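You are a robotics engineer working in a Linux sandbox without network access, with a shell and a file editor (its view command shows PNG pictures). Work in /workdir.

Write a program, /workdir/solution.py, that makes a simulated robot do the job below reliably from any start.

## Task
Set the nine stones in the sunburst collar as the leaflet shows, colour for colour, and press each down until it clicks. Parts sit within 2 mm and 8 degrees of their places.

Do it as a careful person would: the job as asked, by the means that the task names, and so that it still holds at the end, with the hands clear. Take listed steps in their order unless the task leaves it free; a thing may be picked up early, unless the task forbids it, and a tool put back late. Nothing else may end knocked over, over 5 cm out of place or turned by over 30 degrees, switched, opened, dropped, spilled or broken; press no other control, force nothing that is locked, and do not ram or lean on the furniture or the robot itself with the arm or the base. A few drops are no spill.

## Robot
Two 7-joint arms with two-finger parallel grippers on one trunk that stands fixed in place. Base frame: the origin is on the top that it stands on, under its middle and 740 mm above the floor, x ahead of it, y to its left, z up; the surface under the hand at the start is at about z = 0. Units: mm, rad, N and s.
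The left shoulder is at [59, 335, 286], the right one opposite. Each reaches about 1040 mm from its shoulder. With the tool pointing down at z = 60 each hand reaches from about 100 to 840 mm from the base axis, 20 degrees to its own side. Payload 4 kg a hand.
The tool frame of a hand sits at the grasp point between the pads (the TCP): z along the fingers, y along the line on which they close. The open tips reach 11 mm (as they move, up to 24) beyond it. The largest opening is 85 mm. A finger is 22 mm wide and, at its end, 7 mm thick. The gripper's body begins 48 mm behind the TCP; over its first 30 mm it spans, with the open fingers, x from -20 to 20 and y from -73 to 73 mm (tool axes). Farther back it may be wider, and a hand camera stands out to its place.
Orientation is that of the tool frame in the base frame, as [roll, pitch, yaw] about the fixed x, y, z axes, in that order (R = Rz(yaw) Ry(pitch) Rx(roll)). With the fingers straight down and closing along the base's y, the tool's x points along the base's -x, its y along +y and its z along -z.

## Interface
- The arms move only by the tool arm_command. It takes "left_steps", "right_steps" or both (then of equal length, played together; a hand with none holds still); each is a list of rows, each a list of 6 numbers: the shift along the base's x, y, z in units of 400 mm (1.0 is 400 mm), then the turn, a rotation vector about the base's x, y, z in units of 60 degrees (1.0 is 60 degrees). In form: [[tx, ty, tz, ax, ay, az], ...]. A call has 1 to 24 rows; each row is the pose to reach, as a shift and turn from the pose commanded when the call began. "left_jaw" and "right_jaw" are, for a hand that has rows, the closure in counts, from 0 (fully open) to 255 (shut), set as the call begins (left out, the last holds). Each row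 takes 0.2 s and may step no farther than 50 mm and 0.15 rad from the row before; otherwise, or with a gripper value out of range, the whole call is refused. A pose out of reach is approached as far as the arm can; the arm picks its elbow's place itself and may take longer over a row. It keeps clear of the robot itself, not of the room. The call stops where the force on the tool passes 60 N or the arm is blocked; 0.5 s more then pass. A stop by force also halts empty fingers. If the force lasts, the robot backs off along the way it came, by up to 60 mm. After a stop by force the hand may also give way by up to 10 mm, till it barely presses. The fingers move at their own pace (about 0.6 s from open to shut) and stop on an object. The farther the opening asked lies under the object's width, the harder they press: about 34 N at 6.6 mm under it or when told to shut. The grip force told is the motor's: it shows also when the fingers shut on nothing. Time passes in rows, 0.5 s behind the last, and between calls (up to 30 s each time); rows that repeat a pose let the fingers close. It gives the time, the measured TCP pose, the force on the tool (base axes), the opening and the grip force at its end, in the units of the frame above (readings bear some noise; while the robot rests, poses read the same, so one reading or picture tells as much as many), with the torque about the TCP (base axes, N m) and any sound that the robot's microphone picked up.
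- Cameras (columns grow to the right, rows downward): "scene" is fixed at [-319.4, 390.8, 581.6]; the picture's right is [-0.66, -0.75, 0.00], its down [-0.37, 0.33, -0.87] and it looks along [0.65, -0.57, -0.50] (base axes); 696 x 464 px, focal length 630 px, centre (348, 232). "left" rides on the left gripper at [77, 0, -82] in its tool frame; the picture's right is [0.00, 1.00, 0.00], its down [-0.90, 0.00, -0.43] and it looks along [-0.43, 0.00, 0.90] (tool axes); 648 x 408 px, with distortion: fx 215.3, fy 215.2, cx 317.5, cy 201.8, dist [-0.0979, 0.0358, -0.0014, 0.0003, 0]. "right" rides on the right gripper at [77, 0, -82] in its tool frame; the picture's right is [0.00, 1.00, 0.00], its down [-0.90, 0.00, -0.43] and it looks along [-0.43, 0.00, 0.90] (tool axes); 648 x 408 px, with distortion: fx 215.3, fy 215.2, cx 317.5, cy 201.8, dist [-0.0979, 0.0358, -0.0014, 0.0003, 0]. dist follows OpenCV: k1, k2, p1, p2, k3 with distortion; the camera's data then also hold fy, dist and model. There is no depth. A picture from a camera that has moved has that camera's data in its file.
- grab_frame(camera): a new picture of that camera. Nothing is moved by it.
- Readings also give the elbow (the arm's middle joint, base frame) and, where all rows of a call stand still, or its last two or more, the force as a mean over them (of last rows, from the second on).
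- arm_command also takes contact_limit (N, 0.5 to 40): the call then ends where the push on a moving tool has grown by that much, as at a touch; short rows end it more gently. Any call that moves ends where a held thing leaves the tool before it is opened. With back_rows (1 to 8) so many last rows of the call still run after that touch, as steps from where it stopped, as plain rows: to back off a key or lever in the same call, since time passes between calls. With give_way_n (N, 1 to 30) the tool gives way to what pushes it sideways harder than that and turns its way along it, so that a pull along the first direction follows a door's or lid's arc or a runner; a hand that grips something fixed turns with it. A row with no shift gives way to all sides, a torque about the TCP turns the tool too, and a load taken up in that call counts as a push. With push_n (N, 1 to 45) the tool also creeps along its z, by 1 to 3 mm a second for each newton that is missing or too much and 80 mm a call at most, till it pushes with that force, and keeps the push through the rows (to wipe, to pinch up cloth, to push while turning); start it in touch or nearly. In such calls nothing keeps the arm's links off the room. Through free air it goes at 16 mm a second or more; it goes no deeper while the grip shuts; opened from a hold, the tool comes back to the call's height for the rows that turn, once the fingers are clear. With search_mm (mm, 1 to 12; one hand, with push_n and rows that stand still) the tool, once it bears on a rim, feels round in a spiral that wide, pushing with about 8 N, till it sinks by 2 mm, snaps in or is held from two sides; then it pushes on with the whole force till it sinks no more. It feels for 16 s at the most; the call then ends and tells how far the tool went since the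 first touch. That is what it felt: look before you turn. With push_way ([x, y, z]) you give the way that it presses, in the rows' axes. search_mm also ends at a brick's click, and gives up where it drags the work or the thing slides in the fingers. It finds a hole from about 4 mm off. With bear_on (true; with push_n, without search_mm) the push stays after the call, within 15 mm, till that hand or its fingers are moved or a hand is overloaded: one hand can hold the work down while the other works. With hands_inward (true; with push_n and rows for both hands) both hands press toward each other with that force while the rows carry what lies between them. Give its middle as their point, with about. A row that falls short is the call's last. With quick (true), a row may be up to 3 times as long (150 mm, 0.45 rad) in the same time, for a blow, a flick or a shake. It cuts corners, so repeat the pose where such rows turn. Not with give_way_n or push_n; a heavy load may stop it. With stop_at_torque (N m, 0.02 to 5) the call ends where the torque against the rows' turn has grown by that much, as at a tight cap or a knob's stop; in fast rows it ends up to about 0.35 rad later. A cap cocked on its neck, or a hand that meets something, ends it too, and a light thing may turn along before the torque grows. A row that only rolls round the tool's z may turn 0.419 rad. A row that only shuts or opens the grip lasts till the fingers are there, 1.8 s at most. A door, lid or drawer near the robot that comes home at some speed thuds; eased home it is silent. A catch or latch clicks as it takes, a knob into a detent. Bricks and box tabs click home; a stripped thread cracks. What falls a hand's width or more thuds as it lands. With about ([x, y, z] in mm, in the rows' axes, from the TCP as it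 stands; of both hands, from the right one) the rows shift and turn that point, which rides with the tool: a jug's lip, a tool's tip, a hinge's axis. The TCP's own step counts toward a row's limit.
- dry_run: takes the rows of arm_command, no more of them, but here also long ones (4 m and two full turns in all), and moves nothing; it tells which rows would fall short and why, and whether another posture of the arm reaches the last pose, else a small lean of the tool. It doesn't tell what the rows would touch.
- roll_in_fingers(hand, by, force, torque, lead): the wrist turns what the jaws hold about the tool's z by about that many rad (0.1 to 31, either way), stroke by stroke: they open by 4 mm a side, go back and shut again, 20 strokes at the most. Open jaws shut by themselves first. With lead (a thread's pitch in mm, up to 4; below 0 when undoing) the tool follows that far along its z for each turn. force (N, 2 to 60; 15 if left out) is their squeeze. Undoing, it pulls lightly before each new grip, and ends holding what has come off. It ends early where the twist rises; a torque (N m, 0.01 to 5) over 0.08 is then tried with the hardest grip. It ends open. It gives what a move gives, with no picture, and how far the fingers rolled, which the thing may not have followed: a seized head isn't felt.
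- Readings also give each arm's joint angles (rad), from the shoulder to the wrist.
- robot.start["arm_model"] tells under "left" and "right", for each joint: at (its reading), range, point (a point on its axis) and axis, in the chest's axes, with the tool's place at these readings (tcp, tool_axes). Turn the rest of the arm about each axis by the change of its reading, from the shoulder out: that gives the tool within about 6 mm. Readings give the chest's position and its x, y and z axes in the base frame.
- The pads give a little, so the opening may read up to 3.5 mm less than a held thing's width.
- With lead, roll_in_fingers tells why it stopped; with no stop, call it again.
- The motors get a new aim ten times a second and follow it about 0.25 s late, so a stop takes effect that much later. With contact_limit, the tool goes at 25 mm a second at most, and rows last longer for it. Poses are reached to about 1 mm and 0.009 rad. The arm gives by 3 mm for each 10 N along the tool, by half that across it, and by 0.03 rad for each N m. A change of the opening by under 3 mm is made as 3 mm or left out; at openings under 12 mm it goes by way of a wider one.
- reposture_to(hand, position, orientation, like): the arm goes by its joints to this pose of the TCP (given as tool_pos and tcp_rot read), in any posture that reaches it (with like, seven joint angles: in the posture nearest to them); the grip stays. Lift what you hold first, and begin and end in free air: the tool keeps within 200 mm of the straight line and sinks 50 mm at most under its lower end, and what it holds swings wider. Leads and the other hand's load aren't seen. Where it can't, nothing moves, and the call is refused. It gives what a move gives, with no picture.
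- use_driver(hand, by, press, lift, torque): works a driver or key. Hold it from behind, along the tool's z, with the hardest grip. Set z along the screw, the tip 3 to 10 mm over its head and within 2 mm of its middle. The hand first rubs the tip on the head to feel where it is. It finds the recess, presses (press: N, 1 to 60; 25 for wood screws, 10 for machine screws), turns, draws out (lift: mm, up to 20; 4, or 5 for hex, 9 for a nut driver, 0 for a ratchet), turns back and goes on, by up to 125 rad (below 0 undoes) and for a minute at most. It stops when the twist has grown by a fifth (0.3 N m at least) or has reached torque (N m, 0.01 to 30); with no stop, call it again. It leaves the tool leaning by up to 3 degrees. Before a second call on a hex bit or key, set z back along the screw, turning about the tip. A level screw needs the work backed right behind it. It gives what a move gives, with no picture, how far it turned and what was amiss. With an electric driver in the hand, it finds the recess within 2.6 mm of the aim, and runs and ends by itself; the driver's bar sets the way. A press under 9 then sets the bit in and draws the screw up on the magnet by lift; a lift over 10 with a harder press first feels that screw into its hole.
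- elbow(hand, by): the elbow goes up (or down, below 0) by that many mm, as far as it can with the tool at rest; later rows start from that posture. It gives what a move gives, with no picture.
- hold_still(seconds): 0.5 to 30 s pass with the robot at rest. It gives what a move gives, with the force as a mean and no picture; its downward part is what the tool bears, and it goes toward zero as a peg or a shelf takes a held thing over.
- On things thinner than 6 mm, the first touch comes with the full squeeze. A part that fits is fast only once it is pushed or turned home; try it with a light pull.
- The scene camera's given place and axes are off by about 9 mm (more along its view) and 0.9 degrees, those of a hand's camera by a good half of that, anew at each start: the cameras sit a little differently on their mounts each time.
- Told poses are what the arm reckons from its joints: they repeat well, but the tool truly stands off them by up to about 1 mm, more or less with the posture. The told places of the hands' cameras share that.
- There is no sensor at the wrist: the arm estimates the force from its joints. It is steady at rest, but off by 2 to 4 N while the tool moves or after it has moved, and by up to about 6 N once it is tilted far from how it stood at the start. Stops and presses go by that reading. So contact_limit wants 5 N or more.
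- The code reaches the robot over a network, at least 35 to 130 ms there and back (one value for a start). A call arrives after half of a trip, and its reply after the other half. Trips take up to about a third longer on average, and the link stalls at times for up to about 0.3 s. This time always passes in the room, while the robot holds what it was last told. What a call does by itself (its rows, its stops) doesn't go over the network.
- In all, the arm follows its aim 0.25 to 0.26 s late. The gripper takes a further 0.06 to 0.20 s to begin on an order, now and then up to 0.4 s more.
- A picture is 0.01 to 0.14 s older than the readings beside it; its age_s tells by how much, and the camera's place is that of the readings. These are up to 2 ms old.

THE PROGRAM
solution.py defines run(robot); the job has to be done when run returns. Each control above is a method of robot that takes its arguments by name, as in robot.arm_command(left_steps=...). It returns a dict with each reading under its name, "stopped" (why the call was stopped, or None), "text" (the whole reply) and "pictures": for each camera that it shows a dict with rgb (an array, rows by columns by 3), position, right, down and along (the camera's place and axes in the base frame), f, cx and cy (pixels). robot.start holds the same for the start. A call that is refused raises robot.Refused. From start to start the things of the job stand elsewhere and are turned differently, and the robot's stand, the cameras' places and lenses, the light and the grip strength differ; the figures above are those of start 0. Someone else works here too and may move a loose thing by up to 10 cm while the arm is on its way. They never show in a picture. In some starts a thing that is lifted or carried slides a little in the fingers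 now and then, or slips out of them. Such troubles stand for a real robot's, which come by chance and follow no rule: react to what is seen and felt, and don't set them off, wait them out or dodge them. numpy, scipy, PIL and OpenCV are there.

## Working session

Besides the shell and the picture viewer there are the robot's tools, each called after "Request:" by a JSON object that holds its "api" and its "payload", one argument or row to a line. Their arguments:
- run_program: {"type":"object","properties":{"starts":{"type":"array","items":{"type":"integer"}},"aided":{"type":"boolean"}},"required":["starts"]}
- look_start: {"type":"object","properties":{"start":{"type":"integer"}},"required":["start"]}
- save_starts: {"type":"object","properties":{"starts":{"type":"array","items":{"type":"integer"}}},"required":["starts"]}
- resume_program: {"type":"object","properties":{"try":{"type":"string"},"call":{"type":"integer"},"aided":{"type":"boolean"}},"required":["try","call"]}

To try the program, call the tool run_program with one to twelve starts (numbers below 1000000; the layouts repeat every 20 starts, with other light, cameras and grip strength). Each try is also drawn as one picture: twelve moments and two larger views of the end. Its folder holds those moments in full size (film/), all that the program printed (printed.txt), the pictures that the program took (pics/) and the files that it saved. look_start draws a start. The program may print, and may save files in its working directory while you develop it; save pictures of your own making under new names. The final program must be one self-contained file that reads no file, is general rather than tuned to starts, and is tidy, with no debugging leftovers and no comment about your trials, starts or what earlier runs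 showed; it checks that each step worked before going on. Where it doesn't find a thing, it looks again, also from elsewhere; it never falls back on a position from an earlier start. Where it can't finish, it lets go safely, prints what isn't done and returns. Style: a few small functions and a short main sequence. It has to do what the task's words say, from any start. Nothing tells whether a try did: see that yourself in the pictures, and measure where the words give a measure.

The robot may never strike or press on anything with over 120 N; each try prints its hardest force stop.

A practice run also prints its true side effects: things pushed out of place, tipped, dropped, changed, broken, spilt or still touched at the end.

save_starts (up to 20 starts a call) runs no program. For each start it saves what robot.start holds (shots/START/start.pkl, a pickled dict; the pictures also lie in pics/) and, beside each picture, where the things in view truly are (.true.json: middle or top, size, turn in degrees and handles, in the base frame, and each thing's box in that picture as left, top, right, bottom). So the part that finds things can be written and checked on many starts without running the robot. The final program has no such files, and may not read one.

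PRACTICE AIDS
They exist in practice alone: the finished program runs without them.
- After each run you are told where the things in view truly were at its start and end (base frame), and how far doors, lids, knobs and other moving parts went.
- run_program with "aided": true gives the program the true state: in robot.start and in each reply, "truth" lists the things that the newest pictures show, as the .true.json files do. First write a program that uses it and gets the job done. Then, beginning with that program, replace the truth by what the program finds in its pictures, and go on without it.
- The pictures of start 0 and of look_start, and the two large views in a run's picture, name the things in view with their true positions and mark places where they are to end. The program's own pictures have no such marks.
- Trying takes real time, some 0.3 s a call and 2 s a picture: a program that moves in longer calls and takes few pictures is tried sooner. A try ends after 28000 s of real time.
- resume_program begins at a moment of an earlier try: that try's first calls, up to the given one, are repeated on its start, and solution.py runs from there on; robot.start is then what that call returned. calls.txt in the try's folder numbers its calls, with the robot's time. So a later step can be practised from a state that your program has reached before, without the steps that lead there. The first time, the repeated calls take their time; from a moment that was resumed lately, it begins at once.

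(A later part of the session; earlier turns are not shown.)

View /workdir/v/a.png

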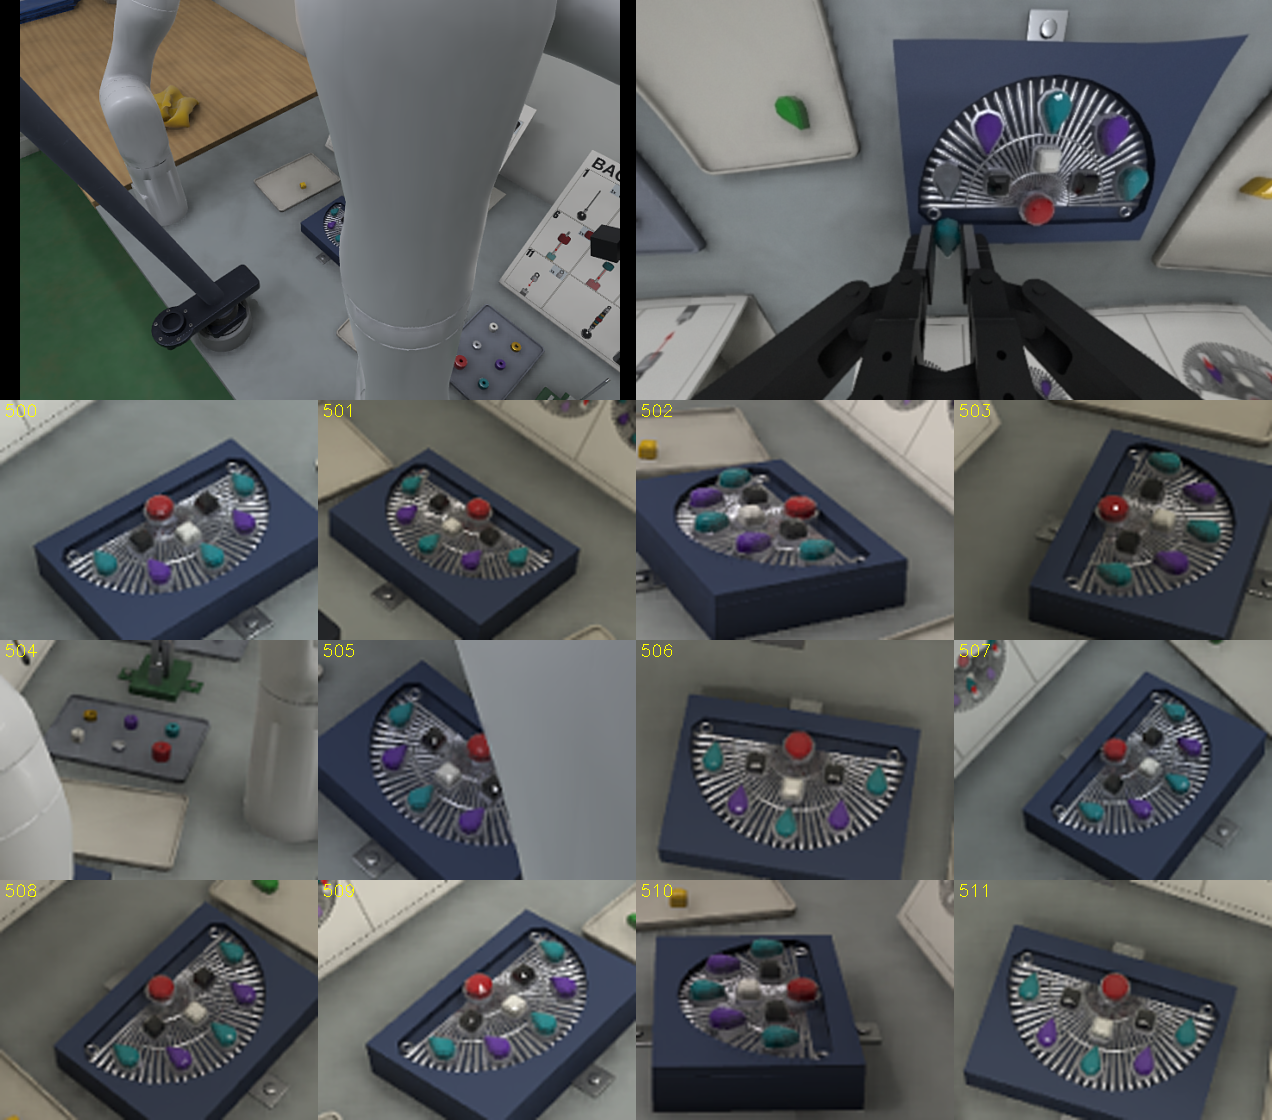

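Request:
{"api": "run_program", "payload": {
  "starts": [541,542,543,544,545,546,547,551]
}}

```text
start 541: the program ran to its end; ended at 354 s after 230 calls; force stops 0; side effects: none; picture: runs/038_start541/film.png
truly, at the start (base frame, mm): round stone middle [271.0, 194.0, 10.0], turned -127.0 degrees; square stone middle [235.0, -169.0, 10.0], turned -129.0 degrees; square stone middle [173.0, 211.0, 10.0], turned -70.0 degrees; square stone middle [137.0, -149.0, 10.0], turned -93.0 degrees; drop stone middle [148.0, -101.0, 10.0], turned -118.0 degrees; drop stone middle [232.0, 251.0, 10.0], turned -104.0 degrees; drop stone middle [197.0, -108.0, 10.0], turned -73.0 degrees; drop stone middle [187.0, -158.0, 10.0], turned -78.0 degrees; drop stone middle [183.0, 261.0, 10.0], turned -79.0 degrees; collar leaflet middle [521.0, 37.0, 133.0], turned -94.0 degrees; sunburst collar middle [261.0, 45.0, 27.0], turned -90.0 degrees; spare stone middle [248.0, -119.0, 10.0], turned -82.0 degrees; stone tray middle [191.0, -134.0, 5.0], turned -102.0 degrees; spare bead middle [315.0, -281.0, 11.0], turned -90.0 degrees; ribbed bead middle [265.0, -281.0, 8.0], turned -90.0 degrees; spare stone middle [222.0, 202.0, 10.0], turned -115.0 degrees
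truly, at the end (base frame, mm): round stone middle [295.0, 44.0, 33.0], turned -120.0 degrees; square stone middle [276.0, 73.0, 33.0], turned -90.0 degrees; square stone middle [261.0, 44.0, 33.0], turned -90.0 degrees; square stone middle [276.0, 16.0, 33.0], turned -88.0 degrees; drop stone middle [276.0, -16.0, 33.0], turned -91.0 degrees; drop stone middle [246.0, 7.0, 33.0], turned -89.0 degrees; drop stone middle [234.0, 44.0, 33.0], turned -91.0 degrees; drop stone middle [245.0, 81.0, 33.0], turned -90.0 degrees; drop stone middle [275.0, 104.0, 33.0], turned -88.0 degrees; charm bar middle [260.0, -442.0, 94.0], turned -90.0 degrees; sunburst collar middle [261.0, 44.0, 27.0], turned -89.0 degrees; collar leaflet middle [521.0, 37.0, 133.0], turned -94.0 degrees; spare stone middle [248.0, -120.0, 10.0], turned -82.0 degrees; bead tray middle [265.0, -575.0, 5.0], turned -90.0 degrees; charm leaflet middle [509.0, -440.0, 133.0], turned -90.0 degrees; spare bead middle [265.0, -329.0, 10.0], turned -90.0 degrees

start 542: the program ran to its end; ended at 344 s after 233 calls; force stops 0; side effects: none; picture: runs/038_start542/film.png
truly, at the start (base frame, mm): round stone middle [360.0, 125.0, 10.0], turned -129.0 degrees; square stone middle [382.0, -262.0, 10.0], turned -106.0 degrees; square stone middle [263.0, 145.0, 10.0], turned -72.0 degrees; square stone middle [283.0, -281.0, 10.0], turned -70.0 degrees; drop stone middle [275.0, -232.0, 10.0], turned -95.0 degrees; drop stone middle [323.0, 183.0, 10.0], turned -106.0 degrees; drop stone middle [324.0, -221.0, 10.0], turned -51.0 degrees; drop stone middle [333.0, -270.0, 10.0], turned -55.0 degrees; drop stone middle [274.0, 195.0, 10.0], turned -81.0 degrees; spare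 stone middle [375.0, -211.0, 10.0], turned -59.0 degrees; collar leaflet middle [572.0, 38.0, 133.0], turned -94.0 degrees; spare stone middle [312.0, 135.0, 10.0], turned -117.0 degrees; stone tray middle [317.0, 159.0, 5.0], turned -102.0 degrees; sunburst collar middle [311.0, -55.0, 27.0], turned -90.0 degrees; stone tray middle [328.0, -247.0, 5.0], turned -79.0 degrees; spare bead middle [365.0, -381.0, 11.0], turned -90.0 degrees
truly, at the end (base frame, mm): round stone middle [345.0, -55.0, 33.0], turned -119.0 degrees; square stone middle [326.0, -26.0, 33.0], turned -91.0 degrees; square stone middle [311.0, -55.0, 33.0], turned -91.0 degrees; square stone middle [326.0, -83.0, 33.0], turned -90.0 degrees; drop stone middle [326.0, -115.0, 33.0], turned -91.0 degrees; drop stone middle [296.0, -91.0, 33.0], turned -89.0 degrees; drop stone middle [284.0, -55.0, 33.0], turned -90.0 degrees; drop stone middle [296.0, -18.0, 33.0], turned -93.0 degrees; drop stone middle [326.0, 5.0, 33.0], turned -89.0 degrees; charm bar middle [310.0, -542.0, 94.0], turned -90.0 degrees; sunburst collar middle [311.0, -55.0, 27.0], turned -90.0 degrees; barrel bead middle [265.0, -429.0, 10.0], turned -90.0 degrees; spare bead middle [315.0, -429.0, 10.0], turned -90.0 degrees; spare stone middle [313.0, 135.0, 10.0], turned -117.0 degrees; collar leaflet middle [572.0, 38.0, 133.0], turned -94.0 degrees; drum bead middle [265.0, -381.0, 12.0], turned -90.0 degrees

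start 543: the program ran to its end; ended at 349 s after 240 calls; force stops 0; side effects: none; picture: runs/038_start543/film.png
truly, at the start (base frame, mm): round stone middle [360.0, 166.0, 10.0], turned -108.0 degrees; square stone middle [405.0, -231.0, 10.0], turned -116.0 degrees; square stone middle [262.0, 149.0, 10.0], turned -50.0 degrees; square stone middle [305.0, -233.0, 10.0], turned -80.0 degrees; drop stone middle [305.0, -183.0, 10.0], turned -105.0 degrees; drop stone middle [304.0, 206.0, 10.0], turned -84.0 degrees; drop stone middle [355.0, -180.0, 10.0], turned -61.0 degrees; drop stone middle [356.0, -230.0, 10.0], turned -65.0 degrees; drop stone middle [254.0, 199.0, 10.0], turned -60.0 degrees; spare stone middle [407.0, -180.0, 10.0], turned -69.0 degrees; sunburst collar middle [311.0, -5.0, 27.0], turned -90.0 degrees; stone tray middle [355.0, -207.0, 5.0], turned -89.0 degrees; collar leaflet middle [590.0, 90.0, 133.0], turned -99.0 degrees; spare stone middle [311.0, 157.0, 10.0], turned -95.0 degrees; stone tray middle [307.0, 182.0, 5.0], turned -80.0 degrees; spare bead middle [365.0, -331.0, 11.0], turned -90.0 degrees
truly, at the end (base frame, mm): round stone middle [345.0, -5.0, 33.0], turned -92.0 degrees; square stone middle [327.0, -34.0, 33.0], turned -91.0 degrees; square stone middle [311.0, -5.0, 33.0], turned -91.0 degrees; square stone middle [327.0, 24.0, 33.0], turned -89.0 degrees; drop stone middle [284.0, -5.0, 33.0], turned -90.0 degrees; drop stone middle [296.0, -42.0, 33.0], turned -90.0 degrees; drop stone middle [326.0, -65.0, 33.0], turned -91.0 degrees; drop stone middle [296.0, 32.0, 33.0], turned -90.0 degrees; drop stone middle [327.0, 55.0, 33.0], turned -90.0 degrees; charm bar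 middle [310.0, -492.0, 94.0], turned -90.0 degrees; sunburst collar middle [311.0, -5.0, 27.0], turned -90.0 degrees; barrel bead middle [265.0, -379.0, 10.0], turned -90.0 degrees; spare bead middle [315.0, -379.0, 10.0], turned -90.0 degrees; spare stone middle [312.0, 159.0, 10.0], turned -95.0 degrees; drum bead middle [265.0, -331.0, 12.0], turned -90.0 degrees; ring bead middle [365.0, -379.0, 8.0], turned -90.0 degrees
Setback: the teal stone isn't between the fingers

start 544: the program ran to its end; ended at 344 s after 232 calls; force stops 0; side effects: none; picture: runs/038_start544/film.png
truly, at the start (base frame, mm): round stone middle [324.0, 127.0, 10.0], turned -118.0 degrees; square stone middle [297.0, -265.0, 10.0], turned -111.0 degrees; square stone middle [224.0, 128.0, 10.0], turned -60.0 degrees; square stone middle [198.0, -276.0, 10.0], turned -74.0 degrees; drop stone middle [194.0, -227.0, 10.0], turned -99.0 degrees; drop stone middle [276.0, 177.0, 10.0], turned -94.0 degrees; drop stone middle [243.0, -219.0, 10.0], turned -55.0 degrees; drop stone middle [249.0, -269.0, 10.0], turned -60.0 degrees; drop stone middle [226.0, 179.0, 10.0], turned -70.0 degrees; collar leaflet middle [521.0, 60.0, 133.0], turned -91.0 degrees; spare stone middle [295.0, -213.0, 10.0], turned -64.0 degrees; stone tray middle [274.0, 152.0, 5.0], turned -90.0 degrees; spare stone middle [274.0, 127.0, 10.0], turned -105.0 degrees; spare bead middle [315.0, -381.0, 11.0], turned -90.0 degrees; charm leaflet middle [509.0, -540.0, 133.0], turned -90.0 degrees; stone tray middle [245.0, -245.0, 5.0], turned -84.0 degrees
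truly, at the end (base frame, mm): round stone middle [295.0, -56.0, 33.0], turned -118.0 degrees; square stone middle [276.0, -27.0, 33.0], turned -89.0 degrees; square stone middle [261.0, -56.0, 33.0], turned -89.0 degrees; square stone middle [276.0, -84.0, 33.0], turned 0.0 degrees; drop stone middle [276.0, -116.0, 33.0], turned -90.0 degrees; drop stone middle [246.0, -93.0, 33.0], turned -91.0 degrees; drop stone middle [234.0, -56.0, 33.0], turned -90.0 degrees; drop stone middle [245.0, -19.0, 33.0], turned -91.0 degrees; drop stone middle [275.0, 4.0, 33.0], turned -91.0 degrees; charm bar middle [260.0, -542.0, 94.0], turned -90.0 degrees; sunburst collar middle [261.0, -56.0, 27.0], turned -89.0 degrees; collar leaflet middle [521.0, 60.0, 133.0], turned -91.0 degrees; spare bead middle [265.0, -429.0, 10.0], turned -90.0 degrees; barrel bead middle [215.0, -429.0, 10.0], turned -90.0 degrees; ring bead middle [315.0, -429.0, 8.0], turned -90.0 degrees; spare stone middle [274.0, 128.0, 10.0], turned -105.0 degrees

start 545: the program ran to its end; ended at 408 s after 282 calls; force stops 0; side effects: none; picture: runs/038_start545/film.png
truly, at the start (base frame, mm): round stone middle [283.0, 169.0, 10.0], turned -107.0 degrees; square stone middle [412.0, -201.0, 10.0], turned -113.0 degrees; square stone middle [185.0, 151.0, 10.0], turned -50.0 degrees; square stone middle [313.0, -208.0, 10.0], turned -77.0 degrees; drop stone middle [311.0, -158.0, 10.0], turned -102.0 degrees; drop stone middle [227.0, 210.0, 10.0], turned -84.0 degrees; drop stone middle [360.0, -153.0, 10.0], turned -58.0 degrees; drop stone middle [363.0, -203.0, 10.0], turned -62.0 degrees; drop stone middle [177.0, 202.0, 10.0], turned -59.0 degrees; spare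 stone middle [412.0, -150.0, 10.0], turned -66.0 degrees; stone tray middle [361.0, -179.0, 5.0], turned -86.0 degrees; sunburst collar middle [311.0, -5.0, 27.0], turned -90.0 degrees; collar leaflet middle [604.0, 41.0, 133.0], turned -90.0 degrees; spare bead middle [365.0, -331.0, 11.0], turned -90.0 degrees; stone tray middle [230.0, 185.0, 5.0], turned -80.0 degrees; spare stone middle [234.0, 160.0, 10.0], turned -95.0 degrees
truly, at the end (base frame, mm): round stone middle [344.0, -5.0, 33.0], turned -119.0 degrees; square stone middle [326.0, 23.0, 33.0], turned -88.0 degrees; square stone middle [310.0, -6.0, 33.0], turned -90.0 degrees; square stone middle [326.0, -34.0, 33.0], turned -90.0 degrees; drop stone middle [326.0, -66.0, 33.0], turned -90.0 degrees; drop stone middle [296.0, -43.0, 33.0], turned -88.0 degrees; drop stone middle [284.0, -6.0, 33.0], turned -91.0 degrees; drop stone middle [295.0, 31.0, 33.0], turned -89.0 degrees; drop stone middle [325.0, 54.0, 33.0], turned -90.0 degrees; charm bar middle [310.0, -492.0, 94.0], turned -90.0 degrees; sunburst collar middle [311.0, -6.0, 27.0], turned -89.0 degrees; barrel bead middle [265.0, -379.0, 10.0], turned -90.0 degrees; spare bead middle [315.0, -379.0, 10.0], turned -90.0 degrees; spare stone middle [413.0, -151.0, 10.0], turned -66.0 degrees; drum bead middle [265.0, -331.0, 12.0], turned -90.0 degrees; ring bead middle [365.0, -379.0, 8.0], turned -90.0 degrees
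Setback: the black stone doesn't find its seat

start 546: the program ran to its end; ended at 354 s after 224 calls; force stops 0; side effects: none; picture: runs/038_start546/film.png
truly, at the start (base frame, mm): round stone middle [364.0, 201.0, 10.0], turned -104.0 degrees; square stone middle [364.0, -214.0, 10.0], turned -118.0 degrees; square stone middle [267.0, 178.0, 10.0], turned -46.0 degrees; square stone middle [264.0, -213.0, 10.0], turned -82.0 degrees; drop stone middle [266.0, -164.0, 10.0], turned -107.0 degrees; drop stone middle [305.0, 238.0, 10.0], turned -80.0 degrees; drop stone middle [316.0, -162.0, 10.0], turned -62.0 degrees; drop stone middle [315.0, -212.0, 10.0], turned -67.0 degrees; drop stone middle [256.0, 228.0, 10.0], turned -56.0 degrees; collar leaflet middle [580.0, -42.0, 133.0], turned -87.0 degrees; spare stone middle [368.0, -163.0, 10.0], turned -71.0 degrees; sunburst collar middle [311.0, -5.0, 27.0], turned -90.0 degrees; stone tray middle [314.0, -189.0, 5.0], turned -91.0 degrees; spare bead middle [365.0, -331.0, 11.0], turned -90.0 degrees; stone tray middle [310.0, 214.0, 5.0], turned -76.0 degrees; spare stone middle [316.0, 190.0, 10.0], turned -91.0 degrees
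truly, at the end (base frame, mm): round stone middle [345.0, -6.0, 33.0], turned -91.0 degrees; square stone middle [326.0, 23.0, 33.0], turned -90.0 degrees; square stone middle [311.0, -5.0, 33.0], turned -91.0 degrees; square stone middle [326.0, -34.0, 33.0], turned -91.0 degrees; drop stone middle [326.0, -66.0, 33.0], turned -90.0 degrees; drop stone middle [295.0, -42.0, 33.0], turned -89.0 degrees; drop stone middle [284.0, -5.0, 33.0], turned -91.0 degrees; drop stone middle [296.0, 31.0, 33.0], turned -90.0 degrees; drop stone middle [326.0, 55.0, 33.0], turned -90.0 degrees; charm bar middle [310.0, -492.0, 94.0], turned -90.0 degrees; sunburst collar middle [311.0, -5.0, 27.0], turned -90.0 degrees; barrel bead middle [265.0, -379.0, 10.0], turned -90.0 degrees; collar leaflet middle [580.0, -42.0, 133.0], turned -87.0 degrees; spare bead middle [315.0, -379.0, 10.0], turned -90.0 degrees; spare stone middle [368.0, -164.0, 10.0], turned -71.0 degrees; barrel bead middle [315.0, -601.0, 10.0], turned -90.0 degrees

start 547: the program ran to its end; ended at 326 s after 227 calls; force stops 0; side effects: none; picture: runs/038_start547/film.png
truly, at the start (base frame, mm): round stone middle [234.0, 92.0, 10.0], turned -117.0 degrees; square stone middle [289.0, -275.0, 10.0], turned -135.0 degrees; square stone middle [134.0, 91.0, 10.0], turned -59.0 degrees; square stone middle [194.0, -244.0, 10.0], turned -99.0 degrees; drop stone middle [210.0, -198.0, 10.0], turned -124.0 degrees; drop stone middle [184.0, 141.0, 10.0], turned -93.0 degrees; drop stone middle [258.0, -211.0, 10.0], turned -80.0 degrees; drop stone middle [243.0, -259.0, 10.0], turned -84.0 degrees; drop stone middle [134.0, 142.0, 10.0], turned -69.0 degrees; collar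 leaflet middle [498.0, -91.0, 133.0], turned -90.0 degrees; spare stone middle [308.0, -228.0, 10.0], turned -88.0 degrees; spare bead middle [315.0, -381.0, 11.0], turned -90.0 degrees; charm leaflet middle [509.0, -540.0, 133.0], turned -90.0 degrees; stone tray middle [249.0, -236.0, 5.0], turned -108.0 degrees; ring bead middle [315.0, -429.0, 8.0], turned -90.0 degrees; ribbed bead middle [265.0, -381.0, 8.0], turned -90.0 degrees
truly, at the end (base frame, mm): round stone middle [295.0, -56.0, 33.0], turned -120.0 degrees; square stone middle [276.0, -27.0, 33.0], turned -180.0 degrees; square stone middle [261.0, -56.0, 33.0], turned -90.0 degrees; square stone middle [276.0, -84.0, 33.0], turned -90.0 degrees; drop stone middle [276.0, -116.0, 33.0], turned -90.0 degrees; drop stone middle [245.0, -92.0, 33.0], turned -89.0 degrees; drop stone middle [234.0, -56.0, 33.0], turned -89.0 degrees; drop stone middle [246.0, -19.0, 33.0], turned -92.0 degrees; drop stone middle [276.0, 4.0, 33.0], turned -92.0 degrees; charm bar middle [260.0, -542.0, 94.0], turned -90.0 degrees; collar leaflet middle [498.0, -91.0, 133.0], turned -90.0 degrees; sunburst collar middle [261.0, -56.0, 27.0], turned -90.0 degrees; spare bead middle [265.0, -429.0, 10.0], turned -90.0 degrees; barrel bead middle [215.0, -429.0, 10.0], turned -90.0 degrees; ring bead middle [315.0, -429.0, 8.0], turned -90.0 degrees; bead tray middle [265.0, -405.0, 5.0], turned -90.0 degrees

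start 551: the program ran to its end; ended at 341 s after 224 calls; force stops 0; side effects: none; picture: runs/038_start551/film.png
truly, at the start (base frame, mm): round stone middle [289.0, 168.0, 10.0], turned -85.0 degrees; square stone middle [382.0, -211.0, 10.0], turned -110.0 degrees; square stone middle [204.0, 115.0, 10.0], turned -28.0 degrees; square stone middle [282.0, -223.0, 10.0], turned -74.0 degrees; drop stone middle [278.0, -174.0, 10.0], turned -99.0 degrees; drop stone middle [221.0, 185.0, 10.0], turned -62.0 degrees; drop stone middle [327.0, -166.0, 10.0], turned -55.0 degrees; drop stone middle [333.0, -216.0, 10.0], turned -59.0 degrees; drop stone middle [178.0, 159.0, 10.0], turned -37.0 degrees; spare stone middle [379.0, -160.0, 10.0], turned -63.0 degrees; collar leaflet middle [546.0, 50.0, 133.0], turned -93.0 degrees; stone tray middle [329.0, -192.0, 5.0], turned -83.0 degrees; sunburst collar middle [311.0, -5.0, 27.0], turned -90.0 degrees; spare bead middle [365.0, -331.0, 11.0], turned -90.0 degrees; ribbed bead middle [315.0, -331.0, 8.0], turned -90.0 degrees; ring bead middle [365.0, -379.0, 8.0], turned -90.0 degrees
truly, at the end (base frame, mm): round stone middle [344.0, -5.0, 33.0], turned -91.0 degrees; square stone middle [326.0, 23.0, 33.0], turned -91.0 degrees; square stone middle [310.0, -5.0, 33.0], turned -2.0 degrees; square stone middle [325.0, -34.0, 33.0], turned -91.0 degrees; drop stone middle [325.0, -65.0, 33.0], turned -92.0 degrees; drop stone middle [295.0, -41.0, 33.0], turned -91.0 degrees; drop stone middle [284.0, -4.0, 33.0], turned -91.0 degrees; drop stone middle [296.0, 32.0, 33.0], turned -91.0 degrees; drop stone middle [327.0, 55.0, 33.0], turned -93.0 degrees; charm bar middle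 [310.0, -492.0, 94.0], turned -90.0 degrees; sunburst collar middle [311.0, -5.0, 27.0], turned -91.0 degrees; collar leaflet middle [546.0, 50.0, 133.0], turned -93.0 degrees; barrel bead middle [265.0, -379.0, 10.0], turned -90.0 degrees; spare bead middle [315.0, -379.0, 10.0], turned -90.0 degrees; spare stone middle [246.0, 142.0, 10.0], turned -73.0 degrees; spare stone middle [380.0, -162.0, 10.0], turned -63.0 degrees
```

```bash
cd /workdir && md5sum solution.py prog.py final_e.py && cat ends.py && python ends.py 038 && ls
```

```text
bc52b07054f0bd72481e068dc56c29fa  solution.py
bc52b07054f0bd72481e068dc56c29fa  prog.py
bc52b07054f0bd72481e068dc56c29fa  final_e.py
import cv2,glob,sys,numpy as np
from ana import runs
rows=[];row=[]
for d in sorted(glob.glob(f'runs/{sys.argv[1]}_start*'),key=lambda s:int(s.split('start')[1])):
    im=cv2.imread(sorted(glob.glob(d+'/film/*.png'))[-1]); f=im.astype(float)
    m=((f[...,0]>1.35*f[...,2])&(f[...,0]>1.25*f[...,1])&(f[...,0]>40)).astype(np.uint8); m[:im.shape[0]//4]=0
    m=cv2.morphologyEx(m,cv2.MORPH_CLOSE,np.ones((15,15)))
    n,l,st,c=cv2.connectedComponentsWithStats(m); k=1+st[1:,4].argmax(); r=((f[...,2]>1.9*f[...,1])&(f[...,2]>1.9*f[...,0])&(f[...,2]>70)).astype(np.uint8); r[:im.shape[0]//4]=0; ys,xs=np.nonzero(r); d2=np.hypot(xs-c[k,0],ys-c[k,1]); j=d2<d2.min()+8; x,y=int(xs[j].mean()),int(ys[j].mean())+6
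    t=cv2.resize(im[max(y-48,0):y+48,max(x-64,0):x+64],(318,240),interpolation=cv2.INTER_CUBIC); cv2.putText(t,d.split('start')[1],(4,16),0,.55,(0,255,255),1); row.append(t)
    if len(row)==4: rows.append(np.hstack(row)); row=[]
if row: rows.append(np.hstack(row+[row[0]*0]*(4-len(row))))
cv2.imwrite('v/ends.png',np.vstack(rows)); print(im.shape)
(400, 640, 3)
__pycache__
aided1.py
ana.py
ba0.py
cal.pkl
crop307.py
dbg.py
dbg2.py
drops.pkl
ends.py
final_a.py
final_b.py
final_c.py
final_d.py
final_e.py
fits.pkl
inhand.py
lib0.py
lib1.py
m0.npy
med.npy
mk.sh
mk2.sh
mod.pkl
mod1.py
moves.py
off.py
ov.py
pics
prog.py
prog_v1.py
prog_v2.py
prog_v3.py
runs
shots
solution.py
start0
su.py
t1.py
t10.py
t11.py
t12.py
t13.py
t14.py
t15.py
t16.py
t17.py
t18.py
t19.py
t2.py
t20.py
t21.py
t22.py
t23.py
t24.py
t25.py
t26.py
t27.py
t3.py
t4.py
t5.py
t6.py
t7.py
t8.py
t9.py
tr.py
ut.py
v
vis.py
wh.pkl
```

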